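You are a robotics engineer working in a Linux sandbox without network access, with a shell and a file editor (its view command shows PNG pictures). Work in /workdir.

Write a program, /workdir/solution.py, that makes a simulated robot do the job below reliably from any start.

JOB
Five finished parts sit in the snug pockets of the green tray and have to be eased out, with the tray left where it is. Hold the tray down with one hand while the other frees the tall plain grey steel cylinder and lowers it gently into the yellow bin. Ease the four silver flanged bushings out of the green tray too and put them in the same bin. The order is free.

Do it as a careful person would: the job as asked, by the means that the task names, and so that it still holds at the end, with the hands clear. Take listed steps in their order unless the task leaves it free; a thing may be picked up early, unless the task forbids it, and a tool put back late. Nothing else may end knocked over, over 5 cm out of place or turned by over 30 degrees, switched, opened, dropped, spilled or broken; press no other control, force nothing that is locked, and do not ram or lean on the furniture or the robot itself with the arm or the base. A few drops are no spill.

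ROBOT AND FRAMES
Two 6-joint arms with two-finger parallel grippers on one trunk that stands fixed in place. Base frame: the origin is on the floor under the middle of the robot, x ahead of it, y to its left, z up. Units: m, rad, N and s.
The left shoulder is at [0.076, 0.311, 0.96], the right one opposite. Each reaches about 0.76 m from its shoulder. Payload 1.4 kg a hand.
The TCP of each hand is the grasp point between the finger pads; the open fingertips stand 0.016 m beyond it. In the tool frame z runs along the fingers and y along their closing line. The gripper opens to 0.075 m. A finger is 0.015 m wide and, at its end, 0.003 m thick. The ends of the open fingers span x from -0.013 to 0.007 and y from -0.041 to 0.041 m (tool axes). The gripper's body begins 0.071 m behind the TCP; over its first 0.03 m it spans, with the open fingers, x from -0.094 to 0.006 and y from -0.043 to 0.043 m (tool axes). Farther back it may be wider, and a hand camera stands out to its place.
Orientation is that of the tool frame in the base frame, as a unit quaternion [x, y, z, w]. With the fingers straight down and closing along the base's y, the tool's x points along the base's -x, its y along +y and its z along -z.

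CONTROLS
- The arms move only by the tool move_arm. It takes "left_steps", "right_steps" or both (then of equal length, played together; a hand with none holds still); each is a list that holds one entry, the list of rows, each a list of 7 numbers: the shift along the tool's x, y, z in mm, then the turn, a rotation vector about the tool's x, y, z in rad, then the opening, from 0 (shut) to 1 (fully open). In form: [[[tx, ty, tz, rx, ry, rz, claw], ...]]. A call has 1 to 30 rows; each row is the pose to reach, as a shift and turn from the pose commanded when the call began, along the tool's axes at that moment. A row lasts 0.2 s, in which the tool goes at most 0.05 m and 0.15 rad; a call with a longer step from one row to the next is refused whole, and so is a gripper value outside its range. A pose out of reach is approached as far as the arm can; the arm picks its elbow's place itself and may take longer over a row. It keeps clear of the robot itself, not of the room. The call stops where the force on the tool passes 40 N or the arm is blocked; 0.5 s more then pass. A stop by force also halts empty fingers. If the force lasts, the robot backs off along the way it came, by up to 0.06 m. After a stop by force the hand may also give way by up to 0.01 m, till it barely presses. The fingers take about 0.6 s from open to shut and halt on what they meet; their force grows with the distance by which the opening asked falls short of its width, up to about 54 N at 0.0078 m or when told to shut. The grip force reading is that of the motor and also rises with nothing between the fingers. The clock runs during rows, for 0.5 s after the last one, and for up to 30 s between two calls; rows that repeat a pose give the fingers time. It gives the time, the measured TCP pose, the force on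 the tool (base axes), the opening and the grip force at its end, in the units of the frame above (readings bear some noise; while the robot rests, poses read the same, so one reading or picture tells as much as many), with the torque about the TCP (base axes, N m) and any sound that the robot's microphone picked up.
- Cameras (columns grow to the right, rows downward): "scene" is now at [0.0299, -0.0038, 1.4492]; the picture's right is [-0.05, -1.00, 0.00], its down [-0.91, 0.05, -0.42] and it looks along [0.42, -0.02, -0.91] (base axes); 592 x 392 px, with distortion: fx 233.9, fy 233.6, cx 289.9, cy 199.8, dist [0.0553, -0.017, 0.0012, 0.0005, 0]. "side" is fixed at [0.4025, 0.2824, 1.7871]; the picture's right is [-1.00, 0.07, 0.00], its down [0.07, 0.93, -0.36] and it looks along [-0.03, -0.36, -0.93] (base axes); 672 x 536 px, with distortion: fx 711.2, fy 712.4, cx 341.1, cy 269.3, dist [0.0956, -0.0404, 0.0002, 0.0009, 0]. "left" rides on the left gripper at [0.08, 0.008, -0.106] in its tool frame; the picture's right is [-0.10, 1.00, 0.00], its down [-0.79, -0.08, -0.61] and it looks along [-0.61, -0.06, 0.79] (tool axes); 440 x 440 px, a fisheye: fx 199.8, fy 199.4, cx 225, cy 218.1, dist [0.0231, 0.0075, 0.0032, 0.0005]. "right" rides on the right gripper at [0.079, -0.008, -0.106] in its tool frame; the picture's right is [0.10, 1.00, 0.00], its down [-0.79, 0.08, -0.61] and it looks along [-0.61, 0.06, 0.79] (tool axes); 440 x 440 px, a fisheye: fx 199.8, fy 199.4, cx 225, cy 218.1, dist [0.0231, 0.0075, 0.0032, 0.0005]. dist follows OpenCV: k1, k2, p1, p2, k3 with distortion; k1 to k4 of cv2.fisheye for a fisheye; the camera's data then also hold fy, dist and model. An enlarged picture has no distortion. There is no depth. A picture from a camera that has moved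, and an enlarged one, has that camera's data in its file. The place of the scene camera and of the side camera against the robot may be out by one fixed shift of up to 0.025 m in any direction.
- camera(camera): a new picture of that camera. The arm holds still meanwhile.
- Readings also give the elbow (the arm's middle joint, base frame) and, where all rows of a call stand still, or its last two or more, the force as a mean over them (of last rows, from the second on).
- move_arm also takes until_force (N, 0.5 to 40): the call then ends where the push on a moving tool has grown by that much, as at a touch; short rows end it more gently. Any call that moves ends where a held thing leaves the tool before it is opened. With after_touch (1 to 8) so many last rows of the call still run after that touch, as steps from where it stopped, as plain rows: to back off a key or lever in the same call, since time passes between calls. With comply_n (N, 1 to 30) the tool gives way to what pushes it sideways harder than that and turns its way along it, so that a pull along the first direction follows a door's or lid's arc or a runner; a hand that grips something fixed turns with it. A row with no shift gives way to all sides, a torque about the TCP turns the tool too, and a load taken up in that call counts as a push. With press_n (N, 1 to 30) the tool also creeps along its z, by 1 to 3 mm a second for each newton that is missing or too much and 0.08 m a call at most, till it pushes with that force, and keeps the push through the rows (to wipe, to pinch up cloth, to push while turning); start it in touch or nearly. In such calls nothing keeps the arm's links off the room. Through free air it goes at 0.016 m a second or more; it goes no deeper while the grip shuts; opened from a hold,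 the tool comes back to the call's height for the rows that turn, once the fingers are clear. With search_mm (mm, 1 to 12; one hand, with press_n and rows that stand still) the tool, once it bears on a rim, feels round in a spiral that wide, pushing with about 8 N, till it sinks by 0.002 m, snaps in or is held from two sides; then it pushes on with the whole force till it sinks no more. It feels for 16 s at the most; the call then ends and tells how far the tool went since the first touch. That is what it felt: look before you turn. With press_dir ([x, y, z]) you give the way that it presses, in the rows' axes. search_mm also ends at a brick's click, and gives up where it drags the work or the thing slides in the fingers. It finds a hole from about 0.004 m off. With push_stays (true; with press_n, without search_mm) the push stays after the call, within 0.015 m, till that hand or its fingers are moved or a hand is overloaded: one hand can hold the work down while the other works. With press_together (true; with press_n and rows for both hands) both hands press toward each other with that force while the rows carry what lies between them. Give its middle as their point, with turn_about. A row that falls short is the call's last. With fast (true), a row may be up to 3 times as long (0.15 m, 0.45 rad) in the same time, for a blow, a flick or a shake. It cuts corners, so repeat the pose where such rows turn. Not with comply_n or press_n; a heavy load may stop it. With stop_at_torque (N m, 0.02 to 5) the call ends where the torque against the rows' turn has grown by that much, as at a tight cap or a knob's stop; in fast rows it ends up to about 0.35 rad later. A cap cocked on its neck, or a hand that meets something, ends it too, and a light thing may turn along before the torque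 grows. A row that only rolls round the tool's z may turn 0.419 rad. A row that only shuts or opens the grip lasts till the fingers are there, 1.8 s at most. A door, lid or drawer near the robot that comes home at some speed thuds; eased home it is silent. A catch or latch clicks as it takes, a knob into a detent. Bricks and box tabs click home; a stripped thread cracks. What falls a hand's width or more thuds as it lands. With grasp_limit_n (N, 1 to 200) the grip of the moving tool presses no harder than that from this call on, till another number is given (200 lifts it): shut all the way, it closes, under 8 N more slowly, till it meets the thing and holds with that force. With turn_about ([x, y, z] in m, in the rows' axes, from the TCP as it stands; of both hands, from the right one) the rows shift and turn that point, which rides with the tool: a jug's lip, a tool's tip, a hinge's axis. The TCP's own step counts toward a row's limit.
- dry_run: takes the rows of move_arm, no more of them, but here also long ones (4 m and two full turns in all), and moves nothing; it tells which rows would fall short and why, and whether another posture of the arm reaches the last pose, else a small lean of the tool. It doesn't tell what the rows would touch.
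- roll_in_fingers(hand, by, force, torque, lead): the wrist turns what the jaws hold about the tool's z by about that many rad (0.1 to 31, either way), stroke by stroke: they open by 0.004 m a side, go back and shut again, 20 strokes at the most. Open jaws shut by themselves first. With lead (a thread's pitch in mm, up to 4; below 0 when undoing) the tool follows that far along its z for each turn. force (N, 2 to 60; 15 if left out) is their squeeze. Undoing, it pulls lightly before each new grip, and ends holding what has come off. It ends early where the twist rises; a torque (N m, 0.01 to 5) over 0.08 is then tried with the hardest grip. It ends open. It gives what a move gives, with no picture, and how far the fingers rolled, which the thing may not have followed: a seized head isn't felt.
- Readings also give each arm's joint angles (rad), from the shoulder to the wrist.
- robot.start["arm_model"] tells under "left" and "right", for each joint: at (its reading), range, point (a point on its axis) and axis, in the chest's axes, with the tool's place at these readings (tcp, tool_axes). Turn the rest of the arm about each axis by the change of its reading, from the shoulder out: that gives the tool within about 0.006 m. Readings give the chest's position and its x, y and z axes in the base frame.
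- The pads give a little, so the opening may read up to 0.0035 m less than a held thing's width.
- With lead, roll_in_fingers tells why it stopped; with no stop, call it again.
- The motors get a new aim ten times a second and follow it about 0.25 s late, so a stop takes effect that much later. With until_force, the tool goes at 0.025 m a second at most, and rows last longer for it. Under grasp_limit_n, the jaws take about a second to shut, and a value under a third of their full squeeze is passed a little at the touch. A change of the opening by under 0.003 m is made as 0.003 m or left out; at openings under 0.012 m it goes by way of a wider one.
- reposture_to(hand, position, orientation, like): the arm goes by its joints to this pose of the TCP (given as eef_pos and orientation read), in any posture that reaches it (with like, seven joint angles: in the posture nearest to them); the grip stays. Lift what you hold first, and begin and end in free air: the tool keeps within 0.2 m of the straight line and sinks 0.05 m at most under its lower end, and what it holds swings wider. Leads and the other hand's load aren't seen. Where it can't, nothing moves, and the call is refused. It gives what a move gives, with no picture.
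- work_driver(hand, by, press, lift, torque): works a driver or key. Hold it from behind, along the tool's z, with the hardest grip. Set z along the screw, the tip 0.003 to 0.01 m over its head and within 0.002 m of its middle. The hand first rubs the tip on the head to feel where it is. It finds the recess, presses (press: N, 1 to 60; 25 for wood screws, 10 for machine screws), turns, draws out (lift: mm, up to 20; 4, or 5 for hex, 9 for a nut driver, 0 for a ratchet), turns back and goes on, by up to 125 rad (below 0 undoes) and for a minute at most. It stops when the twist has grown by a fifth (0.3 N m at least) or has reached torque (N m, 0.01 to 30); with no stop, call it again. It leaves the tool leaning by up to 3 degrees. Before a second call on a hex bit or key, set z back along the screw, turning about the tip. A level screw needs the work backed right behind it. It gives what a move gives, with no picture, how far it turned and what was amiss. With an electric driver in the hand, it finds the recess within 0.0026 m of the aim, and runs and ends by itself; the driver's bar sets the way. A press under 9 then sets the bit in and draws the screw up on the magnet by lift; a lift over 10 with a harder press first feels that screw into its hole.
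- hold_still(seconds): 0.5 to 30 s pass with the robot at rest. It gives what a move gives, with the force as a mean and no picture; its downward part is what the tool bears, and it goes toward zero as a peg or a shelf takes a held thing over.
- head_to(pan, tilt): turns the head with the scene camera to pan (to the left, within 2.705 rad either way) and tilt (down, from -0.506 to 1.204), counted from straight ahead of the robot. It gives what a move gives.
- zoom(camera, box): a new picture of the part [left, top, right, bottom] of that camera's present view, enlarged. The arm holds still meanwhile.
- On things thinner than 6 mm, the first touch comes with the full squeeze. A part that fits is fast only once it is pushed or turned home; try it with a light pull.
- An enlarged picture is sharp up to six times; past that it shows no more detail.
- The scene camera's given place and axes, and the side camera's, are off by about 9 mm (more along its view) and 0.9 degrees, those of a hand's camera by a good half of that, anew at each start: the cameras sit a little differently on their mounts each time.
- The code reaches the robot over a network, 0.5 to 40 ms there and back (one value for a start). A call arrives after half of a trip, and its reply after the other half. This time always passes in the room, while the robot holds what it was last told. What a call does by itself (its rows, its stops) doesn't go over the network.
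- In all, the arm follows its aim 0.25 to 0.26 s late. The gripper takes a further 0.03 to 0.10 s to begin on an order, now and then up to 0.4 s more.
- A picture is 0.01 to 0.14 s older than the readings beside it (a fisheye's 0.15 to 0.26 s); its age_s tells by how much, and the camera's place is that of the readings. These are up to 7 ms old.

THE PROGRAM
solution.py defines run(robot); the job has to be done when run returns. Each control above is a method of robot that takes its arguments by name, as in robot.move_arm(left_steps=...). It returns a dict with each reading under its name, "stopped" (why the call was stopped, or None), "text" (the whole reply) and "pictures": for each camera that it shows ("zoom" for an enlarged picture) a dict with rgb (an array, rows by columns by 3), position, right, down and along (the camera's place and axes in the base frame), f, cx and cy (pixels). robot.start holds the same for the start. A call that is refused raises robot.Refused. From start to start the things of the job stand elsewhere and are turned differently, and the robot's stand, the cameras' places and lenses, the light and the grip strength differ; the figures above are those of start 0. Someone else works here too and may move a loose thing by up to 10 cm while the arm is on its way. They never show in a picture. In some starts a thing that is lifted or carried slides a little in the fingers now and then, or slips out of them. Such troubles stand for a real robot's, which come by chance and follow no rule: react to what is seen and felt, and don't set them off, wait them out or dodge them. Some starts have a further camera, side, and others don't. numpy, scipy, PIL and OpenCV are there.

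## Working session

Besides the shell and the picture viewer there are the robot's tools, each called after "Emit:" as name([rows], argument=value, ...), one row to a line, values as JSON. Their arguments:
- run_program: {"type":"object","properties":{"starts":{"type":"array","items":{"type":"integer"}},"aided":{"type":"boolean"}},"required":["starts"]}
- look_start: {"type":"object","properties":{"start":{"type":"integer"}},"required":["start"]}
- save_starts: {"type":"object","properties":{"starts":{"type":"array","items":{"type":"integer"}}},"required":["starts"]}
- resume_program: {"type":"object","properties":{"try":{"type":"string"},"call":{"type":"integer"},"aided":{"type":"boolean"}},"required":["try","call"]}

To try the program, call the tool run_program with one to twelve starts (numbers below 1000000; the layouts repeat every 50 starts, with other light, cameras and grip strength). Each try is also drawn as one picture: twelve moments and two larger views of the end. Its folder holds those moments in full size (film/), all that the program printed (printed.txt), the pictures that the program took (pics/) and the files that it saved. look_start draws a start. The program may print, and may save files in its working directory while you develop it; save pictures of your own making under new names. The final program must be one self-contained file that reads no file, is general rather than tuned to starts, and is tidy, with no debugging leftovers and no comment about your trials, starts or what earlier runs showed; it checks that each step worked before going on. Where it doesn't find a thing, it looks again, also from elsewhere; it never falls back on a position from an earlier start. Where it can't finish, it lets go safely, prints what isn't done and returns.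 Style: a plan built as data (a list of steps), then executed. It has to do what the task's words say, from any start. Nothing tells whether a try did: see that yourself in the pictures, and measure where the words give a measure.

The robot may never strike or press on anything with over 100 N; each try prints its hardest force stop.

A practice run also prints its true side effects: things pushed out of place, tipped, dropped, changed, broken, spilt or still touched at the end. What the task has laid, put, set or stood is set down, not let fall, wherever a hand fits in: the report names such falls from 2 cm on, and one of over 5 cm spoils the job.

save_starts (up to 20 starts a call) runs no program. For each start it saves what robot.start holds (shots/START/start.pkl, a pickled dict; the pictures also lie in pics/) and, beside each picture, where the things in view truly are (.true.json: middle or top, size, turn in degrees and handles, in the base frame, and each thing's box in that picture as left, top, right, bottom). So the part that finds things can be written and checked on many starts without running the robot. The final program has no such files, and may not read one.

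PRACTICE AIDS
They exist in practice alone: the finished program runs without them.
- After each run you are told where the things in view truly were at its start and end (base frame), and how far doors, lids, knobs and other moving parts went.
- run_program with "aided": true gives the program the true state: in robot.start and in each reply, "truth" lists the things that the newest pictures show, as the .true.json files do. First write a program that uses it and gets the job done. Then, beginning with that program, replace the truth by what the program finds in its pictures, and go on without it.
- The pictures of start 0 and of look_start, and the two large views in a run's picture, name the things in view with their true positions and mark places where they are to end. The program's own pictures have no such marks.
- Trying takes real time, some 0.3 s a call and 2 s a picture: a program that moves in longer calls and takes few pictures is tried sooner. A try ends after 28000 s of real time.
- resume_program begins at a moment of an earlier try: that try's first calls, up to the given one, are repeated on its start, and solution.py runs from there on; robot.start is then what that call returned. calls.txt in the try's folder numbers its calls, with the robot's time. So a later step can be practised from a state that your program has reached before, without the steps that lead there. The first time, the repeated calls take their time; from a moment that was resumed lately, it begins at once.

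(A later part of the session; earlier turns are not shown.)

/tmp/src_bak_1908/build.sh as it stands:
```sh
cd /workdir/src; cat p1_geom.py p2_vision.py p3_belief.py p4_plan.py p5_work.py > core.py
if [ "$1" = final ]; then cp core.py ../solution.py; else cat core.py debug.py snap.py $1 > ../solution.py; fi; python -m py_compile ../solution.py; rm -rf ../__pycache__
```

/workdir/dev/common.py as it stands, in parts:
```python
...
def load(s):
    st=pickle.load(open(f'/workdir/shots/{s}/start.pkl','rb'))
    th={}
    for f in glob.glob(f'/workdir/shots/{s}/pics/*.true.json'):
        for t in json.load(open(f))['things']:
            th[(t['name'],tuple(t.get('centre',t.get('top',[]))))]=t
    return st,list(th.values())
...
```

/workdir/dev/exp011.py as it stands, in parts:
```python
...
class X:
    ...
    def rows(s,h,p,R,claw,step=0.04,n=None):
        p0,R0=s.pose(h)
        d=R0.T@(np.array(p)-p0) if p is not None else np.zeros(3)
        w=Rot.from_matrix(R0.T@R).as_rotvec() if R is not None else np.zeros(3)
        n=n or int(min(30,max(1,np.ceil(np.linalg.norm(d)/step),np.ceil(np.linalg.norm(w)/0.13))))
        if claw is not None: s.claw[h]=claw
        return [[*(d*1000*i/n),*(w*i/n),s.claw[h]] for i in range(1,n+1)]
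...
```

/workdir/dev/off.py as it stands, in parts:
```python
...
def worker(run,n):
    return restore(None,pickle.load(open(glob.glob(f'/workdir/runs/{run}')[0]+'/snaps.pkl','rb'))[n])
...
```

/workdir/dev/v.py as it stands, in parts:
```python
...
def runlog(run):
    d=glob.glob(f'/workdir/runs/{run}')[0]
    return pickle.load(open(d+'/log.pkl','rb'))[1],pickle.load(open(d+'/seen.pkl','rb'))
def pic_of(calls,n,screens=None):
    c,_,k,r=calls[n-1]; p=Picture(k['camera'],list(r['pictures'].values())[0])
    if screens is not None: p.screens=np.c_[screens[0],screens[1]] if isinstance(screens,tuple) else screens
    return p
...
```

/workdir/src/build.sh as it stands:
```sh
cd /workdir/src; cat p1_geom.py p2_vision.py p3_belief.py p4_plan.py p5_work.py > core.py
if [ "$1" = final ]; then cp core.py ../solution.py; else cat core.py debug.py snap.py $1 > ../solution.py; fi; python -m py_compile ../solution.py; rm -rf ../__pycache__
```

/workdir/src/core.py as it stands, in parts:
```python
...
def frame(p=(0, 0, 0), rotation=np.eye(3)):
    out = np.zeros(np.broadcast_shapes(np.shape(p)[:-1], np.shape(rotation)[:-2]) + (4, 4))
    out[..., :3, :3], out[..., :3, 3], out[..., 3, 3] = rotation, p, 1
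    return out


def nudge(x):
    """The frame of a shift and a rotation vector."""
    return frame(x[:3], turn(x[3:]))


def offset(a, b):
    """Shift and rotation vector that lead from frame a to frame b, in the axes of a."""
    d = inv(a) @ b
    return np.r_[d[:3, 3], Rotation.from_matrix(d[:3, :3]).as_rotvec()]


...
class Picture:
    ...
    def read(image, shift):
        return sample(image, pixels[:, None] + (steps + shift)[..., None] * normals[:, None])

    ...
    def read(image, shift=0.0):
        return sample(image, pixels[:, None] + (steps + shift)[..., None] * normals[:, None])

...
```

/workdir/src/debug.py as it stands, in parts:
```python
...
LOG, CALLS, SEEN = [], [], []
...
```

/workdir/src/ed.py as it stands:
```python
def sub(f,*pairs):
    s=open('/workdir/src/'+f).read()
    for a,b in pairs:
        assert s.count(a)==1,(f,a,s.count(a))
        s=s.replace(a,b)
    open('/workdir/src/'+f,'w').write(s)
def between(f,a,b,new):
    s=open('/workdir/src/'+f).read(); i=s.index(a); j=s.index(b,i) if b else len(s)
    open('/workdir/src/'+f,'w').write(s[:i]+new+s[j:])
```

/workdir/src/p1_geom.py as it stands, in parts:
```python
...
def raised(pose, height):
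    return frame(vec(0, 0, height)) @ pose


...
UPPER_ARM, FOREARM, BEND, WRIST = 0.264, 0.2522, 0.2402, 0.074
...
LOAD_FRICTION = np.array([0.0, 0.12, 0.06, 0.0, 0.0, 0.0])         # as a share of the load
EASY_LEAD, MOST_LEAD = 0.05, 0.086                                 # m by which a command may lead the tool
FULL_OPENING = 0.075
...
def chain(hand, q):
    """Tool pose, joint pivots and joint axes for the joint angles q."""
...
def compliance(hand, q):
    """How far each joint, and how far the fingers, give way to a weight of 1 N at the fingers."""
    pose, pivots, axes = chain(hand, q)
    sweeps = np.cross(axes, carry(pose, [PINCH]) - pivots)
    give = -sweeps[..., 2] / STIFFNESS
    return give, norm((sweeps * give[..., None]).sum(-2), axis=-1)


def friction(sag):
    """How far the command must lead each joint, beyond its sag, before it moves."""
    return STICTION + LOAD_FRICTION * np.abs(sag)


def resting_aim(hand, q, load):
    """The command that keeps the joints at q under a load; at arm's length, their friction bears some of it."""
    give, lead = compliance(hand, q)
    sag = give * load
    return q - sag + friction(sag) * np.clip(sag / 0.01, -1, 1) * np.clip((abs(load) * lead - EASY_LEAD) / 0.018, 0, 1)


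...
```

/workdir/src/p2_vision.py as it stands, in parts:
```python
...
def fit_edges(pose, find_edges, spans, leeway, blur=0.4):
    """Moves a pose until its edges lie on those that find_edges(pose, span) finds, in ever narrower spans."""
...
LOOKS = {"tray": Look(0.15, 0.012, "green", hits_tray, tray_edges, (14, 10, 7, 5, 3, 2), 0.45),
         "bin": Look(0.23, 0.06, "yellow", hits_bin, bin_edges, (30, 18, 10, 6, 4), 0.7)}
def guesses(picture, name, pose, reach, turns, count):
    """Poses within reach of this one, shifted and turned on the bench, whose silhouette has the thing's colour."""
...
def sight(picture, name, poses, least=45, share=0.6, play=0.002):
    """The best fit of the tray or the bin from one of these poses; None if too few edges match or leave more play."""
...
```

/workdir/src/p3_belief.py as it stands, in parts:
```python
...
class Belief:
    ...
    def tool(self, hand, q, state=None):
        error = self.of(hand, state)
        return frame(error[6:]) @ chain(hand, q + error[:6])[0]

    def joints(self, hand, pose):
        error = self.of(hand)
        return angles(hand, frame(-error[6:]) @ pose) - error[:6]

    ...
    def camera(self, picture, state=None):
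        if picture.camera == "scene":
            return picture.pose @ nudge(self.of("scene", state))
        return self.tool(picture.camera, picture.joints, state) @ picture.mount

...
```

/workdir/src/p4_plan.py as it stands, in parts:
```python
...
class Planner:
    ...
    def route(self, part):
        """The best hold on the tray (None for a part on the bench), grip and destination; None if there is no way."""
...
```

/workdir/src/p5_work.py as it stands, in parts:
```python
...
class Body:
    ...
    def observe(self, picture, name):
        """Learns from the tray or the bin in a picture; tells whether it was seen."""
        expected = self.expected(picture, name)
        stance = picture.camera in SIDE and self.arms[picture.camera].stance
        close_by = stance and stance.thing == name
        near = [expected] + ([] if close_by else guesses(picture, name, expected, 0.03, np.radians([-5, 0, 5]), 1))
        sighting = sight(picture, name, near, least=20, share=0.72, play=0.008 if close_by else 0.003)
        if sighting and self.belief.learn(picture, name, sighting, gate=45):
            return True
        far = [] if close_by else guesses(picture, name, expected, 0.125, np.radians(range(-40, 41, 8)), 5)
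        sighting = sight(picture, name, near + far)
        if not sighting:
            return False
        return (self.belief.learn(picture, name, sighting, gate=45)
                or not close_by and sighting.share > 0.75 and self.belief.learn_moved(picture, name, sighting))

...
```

```bash
cd /workdir/dev; cat > lead.py <<'EOF'
from common import *
import sys
exec(open('../src/core.py').read())
out=[]
for d in sorted(glob.glob('/workdir/runs/03[0-9]_*')):
    try: s,C=pickle.load(open(d+'/log.pkl','rb')); S=pickle.load(open(d+'/snaps.pkl','rb'))
    except Exception as e: continue
    if len(S)!=len(C): continue
    for i,(c,_,k,r) in enumerate(C):
        if c!='move_arm': continue
        h=list(k)[0].split('_')[0]; rows=np.array(k[h+'_steps'][0]); A=S[i]['arms'][h]['aim']
        aim=A@nudge(rows[-1][:6]*[.001,.001,.001,1,1,1]); aim2=A@nudge(rows[max(-2,-len(rows))][:6]*[.001,.001,.001,1,1,1])
        m=frame(r[h+'_eef_pos'],Rotation.from_quat(r[h+'_orientation']).as_matrix()); o=offset(aim,m)
        if norm(o[:3])>.062 or r['stopped'] and 'block' in r['stopped']: out.append((round(norm(o[:3]),4),round(norm(o[3:]),3),round(norm(offset(aim2,m)[:3]),4),d[-14:],i+1,len(rows),r['stopped'] and r['stopped'][:60]))
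for o in sorted(out,key=lambda o:-o[0])[:30]: print(o)
EOF
python lead.py; python v.py 036_start303 "name=='tray' and cam!='scene' and call<52"
```

```text
(np.float64(0.226), np.float64(0.333), np.float64(0.2281), 's/034_start247', 191, 19, 'stopped in row 6 (right hand): the held thing left the tool;')
(np.float64(0.1479), np.float64(0.504), np.float64(0.1676), 's/032_start107', 54, 18, 'stopped in row 18 (right hand): the arm was blocked; the com')
(np.float64(0.1456), np.float64(0.484), np.float64(0.1649), 's/035_start239', 52, 17, 'stopped in row 17 (right hand): the arm was blocked; the com')
(np.float64(0.1205), np.float64(0.329), np.float64(0.1523), 's/036_start310', 53, 23, 'stopped in row 23 (right hand): the arm was blocked; the com')
(np.float64(0.1133), np.float64(0.394), np.float64(0.1262), 's/032_start101', 52, 15, 'stopped in row 15 (right hand): the arm was blocked; the com')
(np.float64(0.0725), np.float64(0.243), np.float64(0.0912), 's/035_start107', 52, 16, None)
(np.float64(0.0679), np.float64(0.21), np.float64(0.0894), 's/033_start227', 103, 18, None)
(np.float64(0.0674), np.float64(0.176), np.float64(0.0982), 's/036_start310', 57, 17, None)
(np.float64(0.067), np.float64(0.191), np.float64(0.0876), 's/036_start310', 59, 22, None)
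(np.float64(0.0666), np.float64(0.171), np.float64(0.0918), 's/036_start304', 50, 22, None)
(np.float64(0.0627), np.float64(0.208), np.float64(0.0863), 's/032_start107', 61, 24, None)
(np.float64(0.0624), np.float64(0.18), np.float64(0.0838), 's/032_start107', 53, 17, None)
(np.float64(0.0622), np.float64(0.167), np.float64(0.0922), 's/033_start227', 99, 23, None)
(np.float64(0.0622), np.float64(0.191), np.float64(0.0789), 's/035_start213', 98, 15, None)
(np.float64(0.0621), np.float64(0.194), np.float64(0.081), 's/033_start213', 57, 16, None)
(np.float64(0.0621), np.float64(0.195), np.float64(0.064), 's/033_start213', 64, 8, None)
(np.float64(0.0621), np.float64(0.191), np.float64(0.064), 's/033_start213', 67, 7, None)
```

View /workdir/view/a.png

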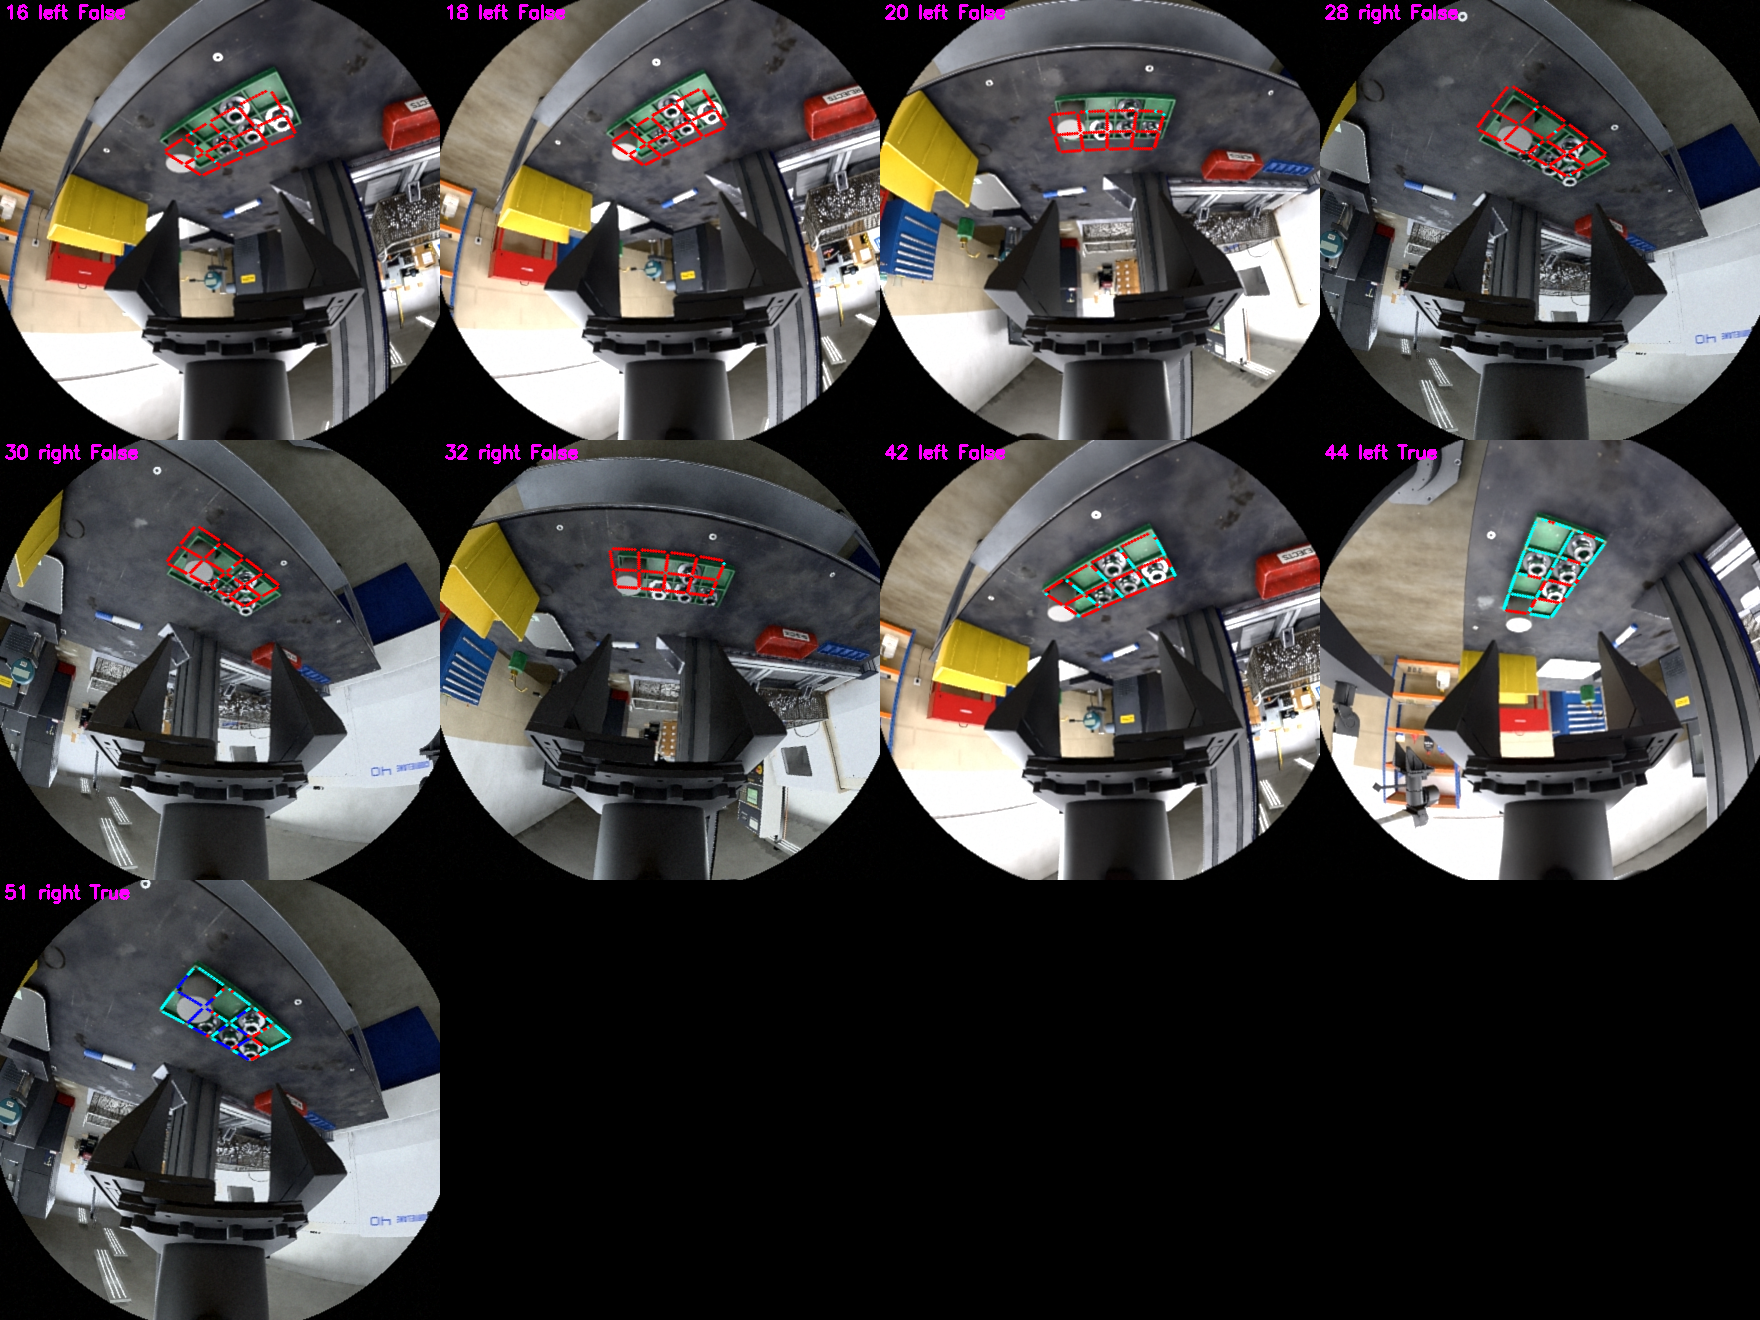

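```bash
cd /workdir/dev; cat > t13.py <<'EOF'
from v import *
# first looks at the tray by the hands, before the parts are known
for d in sorted(glob.glob(sys.argv[1])):
    run=d.split('/')[-1]; calls,seen=runlog(run); row=[]
    for e in seen:
        p=pic_of(calls,e['call'],e['screens'])
        if e['name']=='tray' and p.camera!='scene' and not e['parts']:
            ex=e['before']; near=[ex]+guesses(p,'tray',ex,0.03,np.radians([-5,0,5]),1); far=guesses(p,'tray',ex,0.125,np.radians(range(-40,41,8)),5)
            look,leeway=LOOKS['tray'],np.array([0.03,0.03,0.015,0.05,0.05,0.2])
            fits=[fit_edges(x,functools.partial(look.edges,p),look.spans,leeway,look.blur) for x in near+far]
            b=max(fits,key=lambda f:f.matched*f.share); w=[f for f in fits if norm((f.pose-b.pose)[:3,3])>.012]
            row.append(f"{e['call']}{p.camera[0]} {e['ok']} {b.matched} {b.share:.2f} (wrong {max([f.share for f in w],default=0):.2f})")
    print(run,*row,sep=' | ')
EOF
python t13.py '/workdir/runs/03[346]_*'
```

```text
033_start213 | 15l True 129 0.65 (wrong 0.52)
033_start215 | 16l True 125 0.63 (wrong 0.40)
033_start217 | 16l True 125 0.63 (wrong 0.00)
033_start218 | 15l True 134 0.68 (wrong 0.56)
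033_start220 | 16l True 127 0.64 (wrong 0.52)
033_start222 | 15l True 132 0.67 (wrong 0.39)
033_start224 | 16l True 124 0.63 (wrong 0.11)
033_start227 | 15l True 137 0.69 (wrong 0.57)
033_start228 | 15l True 145 0.73 (wrong 0.37)
033_start229 | 15l True 127 0.64 (wrong 0.40)
033_start230 | 15l True 133 0.67 (wrong 0.56)
033_start231 | 15l True 123 0.62 (wrong 0.39)
034_start232 | 16l True 127 0.64 (wrong 0.52)
034_start235 | 16l True 131 0.66 (wrong 0.37)
034_start236 | 16l True 131 0.66 (wrong 0.12)
034_start237 | 17r True 128 0.65 (wrong 0.40)
034_start239 | 15l True 136 0.69 (wrong 0.39)
034_start240 | 15l True 133 0.67 (wrong 0.41)
034_start241 | 16l True 151 0.76 (wrong 0.61)
034_start243 | 16l True 134 0.68 (wrong 0.41)
034_start245 | 15l True 135 0.68 (wrong 0.00)
034_start246 | 15l False 118 0.60 (wrong 0.34) | 17l True 122 0.62 (wrong 0.39)
034_start247 | 17r False 133 0.67 (wrong 0.52) | 19r False 117 0.61 (wrong 0.46) | 21r False 120 0.61 (wrong 0.45) | 26l False 132 0.67 (wrong 0.50) | 28l False 116 0.59 (wrong 0.46) | 30l False 92 0.46 (wrong 0.29) | 42r False 138 0.70 (wrong 0.55) | 44r False 116 0.60 (wrong 0.44) | 46r False 120 0.61 (wrong 0.46) | 50l False 132 0.67 (wrong 0.48) | 52l False 119 0.60 (wrong 0.46) | 54l False 102 0.52 (wrong 0.43) | 66r True 151 0.76 (wrong 0.59)
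034_start248 | 16l True 134 0.68 (wrong 0.40)
036_start249 | 16l True 140 0.71 (wrong 0.59)
036_start300 | 16l True 119 0.60 (wrong 0.38)
036_start301 | 22l True 125 0.63 (wrong 0.00)
036_start302 | 16l True 142 0.72 (wrong 0.11)
036_start303 | 16l False 112 0.57 (wrong 0.27) | 18l False 112 0.57 (wrong 0.00) | 20l False 108 0.55 (wrong 0.42) | 28r False 109 0.55 (wrong 0.30) | 30r False 107 0.54 (wrong 0.13) | 32r False 98 0.49 (wrong 0.40) | 42l False 113 0.57 (wrong 0.00) | 44l True 138 0.70 (wrong 0.10)
036_start304 | 15l True 120 0.61 (wrong 0.49)
036_start305 | 15l True 134 0.68 (wrong 0.42)
036_start306 | 16l True 142 0.72 (wrong 0.44)
036_start307 | 16l True 128 0.65 (wrong 0.42)
036_start308 | 15l True 120 0.61 (wrong 0.41)
036_start309 | 16l True 125 0.63 (wrong 0.53)
036_start310 | 15l True 134 0.68 (wrong 0.39)
```

```bash
cd /workdir/dev; cat off.py; cat > t14.py <<'EOF'
from off import *
s=worker('036_start310',53); a=s.arms['right']; T=s.tool('right')
for h in (0,.02,.04,.05,.065):
    q=s.belief.joints('right',raised(T,h)); P=chain('right',q)[0]; R=resting_aim('right',q,7.3); R2=R.copy(); R2[2]=max(R2[2],BEND+.15)
    print(h,np.round(q,3).tolist(),'lead %.4f'%(7.3*compliance('right',q)[1]),'rest %.4f'%norm(offset(P,chain('right',R2)[0])[:3]),offset(P,chain('right',R2)[0])[:3]*1000)
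s=worker('036_start310',31); part=s.parts[0]
import off
for ml in (.086,.082,.078,.074):
    off.MOST_LEAD=ml; r=s.planner.route(part); print(ml,LOG[-1])
EOF
python t14.py; grep -h "ROUTE steel" /workdir/runs/03[346]*/dbg.txt | cut -c1-200 | awk -F'|' '{print $3 "|" $4}' | sort -t't' -k1 | awk '{print}' | grep -v "cost [012]\.[0-9] |" ; grep -h "learn scene tray" /workdir/runs/03[346]*/dbg.txt | awk '$1<14{print $7}' | sort | head -5
```

```text
# offline planner on a snapshot: from off import *; w = worker(run, call)
from v import *
import copy
WORKER=[]
exec(open('../src/snap.py').read().split('SNAPS = []')[0].replace('; s.overview = s.picture("scene")',''))
def worker(run,n):
    return restore(None,pickle.load(open(glob.glob(f'/workdir/runs/{run}')[0]+'/snaps.pkl','rb'))[n])
def show(x): return x and f"{x.hand} {x.thing} {x.spot*1000} tilt {np.degrees(x.tilt):.0f} cost {x.cost:.1f} margin {x.margin*1000:.1f}"
0 [0.882, 1.238, 0.815, 0.329, -0.469, 0.415] lead 0.0740 rest 0.0572 [-54.5  11.1 -13.3]
0.02 [0.882, 1.206, 0.797, 0.378, -0.469, 0.415] lead 0.0734 rest 0.0568 [-54.   10.5 -14. ]
0.04 [0.882, 1.181, 0.767, 0.434, -0.469, 0.415] lead 0.0727 rest 0.0564 [-53.5   9.9 -14.7]
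0.05 [0.882, 1.171, 0.747, 0.464, -0.469, 0.415] lead 0.0724 rest 0.0561 [-53.2   9.5 -15.1]
0.065 [0.882, 1.159, 0.709, 0.513, -0.469, 0.415] lead 0.0719 rest 0.0558 [-52.7   9.  -15.7]
 right tray [-75.8  25.2   4. ] tilt 40 side 0 cost 3.6 | right bin [  0. -84.   4.] tilt 40 side 0 cost 2.1 5.4s
 right tray [-75.8  25.2   4. ] tilt 48 side 0 cost 3.4 | right bin [ 0. 79.  4.] tilt 48 side 0 cost 2.0 5.7s
 right tray [-75.8  25.2   4. ] tilt 55 side 0 cost 8.6 | right bin [20.5 62.7  4. ] tilt 55 side 0 cost 2.1 5.2s
 right tray [-81.8  22.6  10. ] tilt 55 side -9 cost 4.2 | right bin [20.5 62.7  4. ] tilt 55 side 0 cost 1.9 6.3s
0.78
0.81
0.82
0.82
0.83Traceback (most recent call last):
  File "/workdir/dev/t14.py", line 9, in <module>
    off.MOST_LEAD=ml; r=s.planner.route(part); print(ml,LOG[-1])
                                                        ^^^
NameError: name 'LOG' is not defined
```

```bash
cd /workdir/dev; sed -i "s/036_start310',53/036_start310',52/; s/print(ml,LOG\[-1\])/print(ml,r and [show(x) for x in r])/" t14.py; python t14.py; grep -h "ROUTE steel" /workdir/runs/*/dbg.txt | cut -c1-200 | awk -F'|' '{print $3 "|" $4}' | grep -v "cost [0123]\.[0-9] |" | head -20
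```

```text
0 [0.884, 1.314, 0.811, 0.113, -0.497, 0.413] lead 0.0837 rest 0.0657 [-62.8  16.5 -10.1]
0.02 [0.884, 1.272, 0.814, 0.152, -0.497, 0.413] lead 0.0832 rest 0.0654 [-62.5  15.9 -10.9]
0.04 [0.884, 1.235, 0.806, 0.196, -0.497, 0.413] lead 0.0826 rest 0.0650 [-62.1  15.3 -11.7]
0.05 [0.884, 1.219, 0.798, 0.221, -0.497, 0.413] lead 0.0824 rest 0.0649 [-62.   14.9 -12.1]
0.065 [0.884, 1.198, 0.78, 0.26, -0.497, 0.413] lead 0.0820 rest 0.0646 [-61.7  14.4 -12.8]
0.086 ['left tray [75.8 25.2  4. ] tilt 25 cost 2.2 margin 3.7', 'right tray [-75.8  25.2   4. ] tilt 55 cost 8.6 margin 1.4', 'right bin [20.5 62.7  4. ] tilt 55 cost 2.1 margin 3.5']
0.082 ['left tray [75.8 25.2  4. ] tilt 25 cost 2.2 margin 3.7', 'right tray [-75.8  25.2   4. ] tilt 55 cost 8.6 margin 1.4', 'right bin [20.5 62.7  4. ] tilt 55 cost 2.1 margin 3.5']
0.078 ['left tray [75.8 25.2  4. ] tilt 25 cost 2.2 margin 3.7', 'right tray [-75.8  25.2   4. ] tilt 55 cost 8.6 margin 1.4', 'right bin [20.5 62.7  4. ] tilt 55 cost 2.1 margin 3.5']
0.074 ['left tray [75.8 25.2  4. ] tilt 25 cost 2.2 margin 3.7', 'right tray [-75.8  25.2   4. ] tilt 55 cost 8.6 margin 1.4', 'right bin [20.5 62.7  4. ] tilt 55 cost 2.1 margin 3.5']
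 right tray [ 75.8 -25.2   4. ] tilt 55 side 0 cost 8.6 | right bin [20.5 66.   4. ] tilt 55 side 0 cost 6.9 3.8s
 right tray [ 75.8 -25.2   4. ] tilt 55 side 0 cost 9.6 | right bin [-20.5 -82.5   4. ] tilt 55 side 0 cost 5.1
 right tray [ 75.8 -25.2   4. ] tilt 55 side 0 cost 9.6 | right bin [-20.5 -82.5   4. ] tilt 55 side 0 cost 5.1
 right tray [ 75.8 -25.2   4. ] tilt 55 side 0 cost 9.6 | right bin [-20.5 -82.5   4. ] tilt 55 side 0 cost 5.1
 right tray [ 75.8 -25.2   4. ] tilt 55 side 0 cost 9.6 | right bin [-20.5 -82.5   4. ] tilt 55 side 0 cost 5.3
 right tray [ 75.8 -25.2   4. ] tilt 55 side 0 cost 9.6 | right bin [-20.5 -82.5   4. ] tilt 55 side 0 cost 5.1
 right tray [ 75.8 -25.2   4. ] tilt 55 side 0 cost 9.6 | right bin [-20.5 -82.5   4. ] tilt 55 side 0 cost 5.1
 right tray [ 75.8 -25.2   4. ] tilt 55 side 0 cost 9.6 | right bin [-20.5 -82.5   4. ] tilt 55 side 0 cost 5.1
 right tray [ 75.8 -25.2   4. ] tilt 55 side 0 cost 9.6 | right bin [-20.5 -82.5   4. ] tilt 55 side 0 cost 5.1
 right bin [  0.  -82.5   4. ] tilt 0 side 0 cost 2.5 3.6s|
 right tray [ 75.8 -25.2   4. ] tilt 55 side 0 cost 8.4 | right bin [-20.5 -82.5   4. ] tilt 55 side 0 cost 5.2
 right tray [ 75.8 -25.2   4. ] tilt 55 side 0 cost 6.0 | right bin [ 20.5 -16.5   4. ] tilt 55 side 0 cost 6.5
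 right tray [ 81.5 -22.5  10. ] tilt 55 side -11 cost 7.9 | right bin [ 20.5 -33.    4. ] tilt 55 side 0 cost 7.5
 right tray [-75.8  25.2   4. ] tilt 55 side 0 cost 8.5 | right bin [20.5 66.   4. ] tilt 55 side 0 cost 6.9 3.4s
 right tray [-75.8  25.2   4. ] tilt 48 side 0 cost 9.3 | right bin [ 0.  82.5  4. ] tilt 48 side 0 cost 7.1 3.7s
 right bin [ 41.  -16.5   4. ] tilt 0 side 0 cost 1.1 7.1s|
 right tray [-81.8  22.6  10. ] tilt 55 side -9 cost 4.2 | right bin [20.5 62.7  4. ] tilt 55 side 0 cost 1.9 6.3s
 right bin [ 20.5 -18.8   4. ] tilt 20 side 0 cost 3.6 6.9s|
 right bin [20.5 30.1  4. ] tilt 30 side -10 cost 1.9 7.4s|
 right bin [20.5 62.7  4. ] tilt 55 side -10 cost 2.3 6.1s|
```

```bash
cd /workdir/src; cat > /tmp/e.py <<'EOF'
from ed import *
sub('p1_geom.py',
("EASY_LEAD, MOST_LEAD = 0.05, 0.086                                 # m by","MOST_LEAD = 0.086                                                  # m by"),
("""    return q - sag + friction(sag) * np.clip(sag / 0.01, -1, 1) * np.clip((abs(load) * lead - EASY_LEAD) / 0.018, 0, 1)
""","""    borne = np.interp(abs(load) * lead, [0.05, 0.068, 0.076, 0.094], [0, 1, 1, 2])
    return q - sag + borne * friction(sag) * np.clip(sag / 0.01, -1, 1)
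"""))
sub('p5_work.py',
("""        sighting = sight(picture, name, near + far)
""","""        unknown_cargo = name == "tray" and not self.parts   # which hides some of its edges
        sighting = sight(picture, name, near + far, share=0.5 if unknown_cargo else 0.6)
"""))
EOF
PYTHONPATH=. python /tmp/e.py; bash build.sh; cd ../dev; python v.py 036_start249 "name=='bin' and cam!='scene' and 160<call<175" 3
cat > t15.py <<'EOF'
from v import *
import collections
stat=collections.defaultdict(list)
for d in sorted(glob.glob('/workdir/runs/03[346]_*')):
    for l in open(d+'/dbg.txt'):
        w=l.split()
        if len(w)>6 and w[1]=='learn': stat[(w[2]=='scene',w[3],w[4])].append((float(w[6]),int(w[5])))
        if len(w)>3 and w[1]=='NOT': stat[(w[3]=='scene',w[4],'not')].append((0,0)); 
        if len(w)>3 and w[1]=='NOT' and w[3]!='scene' and '247' not in d and '303' not in d: print(d[-12:],w[0],w[3],w[4],end='; ')
print()
for k,v in sorted(stat.items()): v=np.array(v); print(k,len(v),np.round(100*np.percentile(v[:,0],[0,1,5,25,50])),np.percentile(v[:,1],[0,1,5,25,50]))
EOF
python t15.py
```

```text
033_start213 62 right bin; 033_start213 65 right bin; 033_start213 143 left tray; 033_start213 153 left tray; 033_start213 202 left bin; 033_start213 204 left bin; 033_start213 254 left bin; 033_start215 145 right bin; 033_start217 121 right bin; 033_start217 123 right bin; 033_start217 197 right bin; 033_start217 199 right bin; 033_start218 42 right bin; 033_start218 43 left bin; 033_start218 53 right bin; 033_start218 54 left bin; 033_start218 99 right bin; 033_start220 158 right bin; 033_start220 159 left bin; 033_start220 169 right bin; 033_start220 170 left bin; 033_start220 177 right bin; 033_start220 179 right bin; 033_start220 207 right bin; 033_start220 209 right bin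; 033_start222 60 right bin; 033_start222 62 right bin; 033_start222 94 right bin; 033_start222 188 right bin; 033_start224 135 right bin; 033_start227 42 right bin; 033_start227 43 left bin; 033_start227 72 right tray; 033_start227 91 right bin; 033_start227 92 left bin; 033_start227 101 right bin; 033_start227 102 left bin; 033_start227 109 right bin; 033_start227 111 right bin; 033_start228 64 right bin; 033_start228 67 right bin; 033_start228 133 right bin; 033_start228 134 left bin; 033_start228 143 right bin; 033_start228 144 left bin; 033_start228 213 right bin; 033_start228 214 left bin; 033_start228 223 right bin; 033_start228 224 left bin; 033_start228 234 right bin; 033_start229 95 right bin; 033_start229 198 left bin; 033_start229 226 right bin; 033_start229 227 left bin; 033_start229 237 right bin; 033_start229 238 left bin; 033_start230 57 right bin; 033_start230 60 right bin; 033_start230 294 left bin; 033_start230 315 right bin; 033_start230 316 left bin; 033_start231 91 right bin; 033_start231 93 right bin; 033_start231 136 right bin; 033_start231 138 right bin; 033_start231 153 right bin; 033_start231 154 left bin; 033_start231 163 right bin; 033_start231 164 left bin; 033_start231 215 right bin; 033_start231 217 right bin; 034_start232 170 right bin; 034_start232 171 left bin; 034_start232 189 right bin; 034_start232 269 right bin; 034_start235 114 left tray; 034_start235 237 right bin; 034_start236 158 right bin; 034_start236 159 left bin; 034_start236 224 right bin; 034_start239 139 left bin; 034_start239 199 left bin; 034_start240 70 right tray; 034_start240 205 right tray; 034_start241 177 right bin; 034_start241 256 right bin; 034_start243 61 right bin; 034_start243 63 right bin; 034_start243 144 right bin; 034_start245 140 right bin; 034_start245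 143 right bin; 034_start245 196 left bin; 034_start246 15 left tray; 034_start246 65 right bin; 034_start246 148 right bin; 034_start246 192 right bin; 034_start248 59 right bin; 034_start248 95 right bin; 034_start248 140 right bin; 036_start249 166 right bin; 036_start249 256 right bin; 036_start300 129 right bin; 036_start300 162 right bin; 036_start302 123 left tray; 036_start302 134 left tray; 036_start302 144 left tray; 036_start304 78 right bin; 036_start304 79 left bin; 036_start304 90 right bin; 036_start304 91 left bin; 036_start304 296 right bin; 036_start304 312 right bin; 036_start304 313 left bin; 036_start305 140 right bin; 036_start305 152 right bin; 036_start305 153 left bin; 036_start305 162 right bin; 036_start305 163 left bin; 036_start305 172 right bin; 036_start305 199 right bin; 036_start306 141 right bin; 036_start306 142 left bin; 036_start306 145 right bin; 036_start306 146 left bin; 036_start306 156 right bin; 036_start306 157 left bin; 036_start306 183 right bin; 036_start306 184 left bin; 036_start306 194 right bin; 036_start306 195 left bin; 036_start307 216 right bin; 036_start308 136 right bin; 036_start308 152 right bin; 036_start308 153 left bin; 036_start308 163 right bin; 036_start308 164 left bin; 036_start308 173 right bin; 036_start309 79 right bin; 036_start309 80 left bin; 036_start309 90 right bin; 036_start309 91 left bin; 036_start309 173 right bin; 036_start309 201 right bin; 036_start309 203 right bin; 036_start310 23 right tray; 036_start310 65 right bin; 036_start310 153 right bin; 036_start310 278 left bin; 036_start310 328 left bin; 
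(False, 'bin', 'False') 5 [78. 79. 82. 97. 97.] [ 21.   26.1  46.6 149.  149. ]
(False, 'bin', 'True') 570 [68. 73. 79. 89. 93.] [21.  25.  37.5 63.  84. ]
(False, 'bin', 'not') 141 [0. 0. 0. 0. 0.] [0. 0. 0. 0. 0.]
(False, 'tray', 'False') 8 [60. 60. 60. 61. 64.] [117.  117.1 117.7 119.8 126. ]
(False, 'tray', 'True') 910 [60. 63. 69. 87. 92.] [ 41.   56.1  76.  107.2 125. ]
(False, 'tray', 'not') 30 [0. 0. 0. 0. 0.] [0. 0. 0. 0. 0.]
(True, 'bin', 'False') 4 [80. 80. 80. 82. 82.] [37.  37.2 38.2 43.  45. ]
(True, 'bin', 'True') 1065 [60. 70. 77. 87. 92.] [ 23.  29.  41.  58. 106.]
(True, 'bin', 'not') 54 [0. 0. 0. 0. 0.] [0. 0. 0. 0. 0.]
(True, 'tray', 'True') 1072 [72. 77. 82. 88. 93.] [ 20.   34.7  91.  123.  147. ]
(True, 'tray', 'not') 46 [0. 0. 0. 0. 0.] [0. 0. 0. 0. 0.]
```

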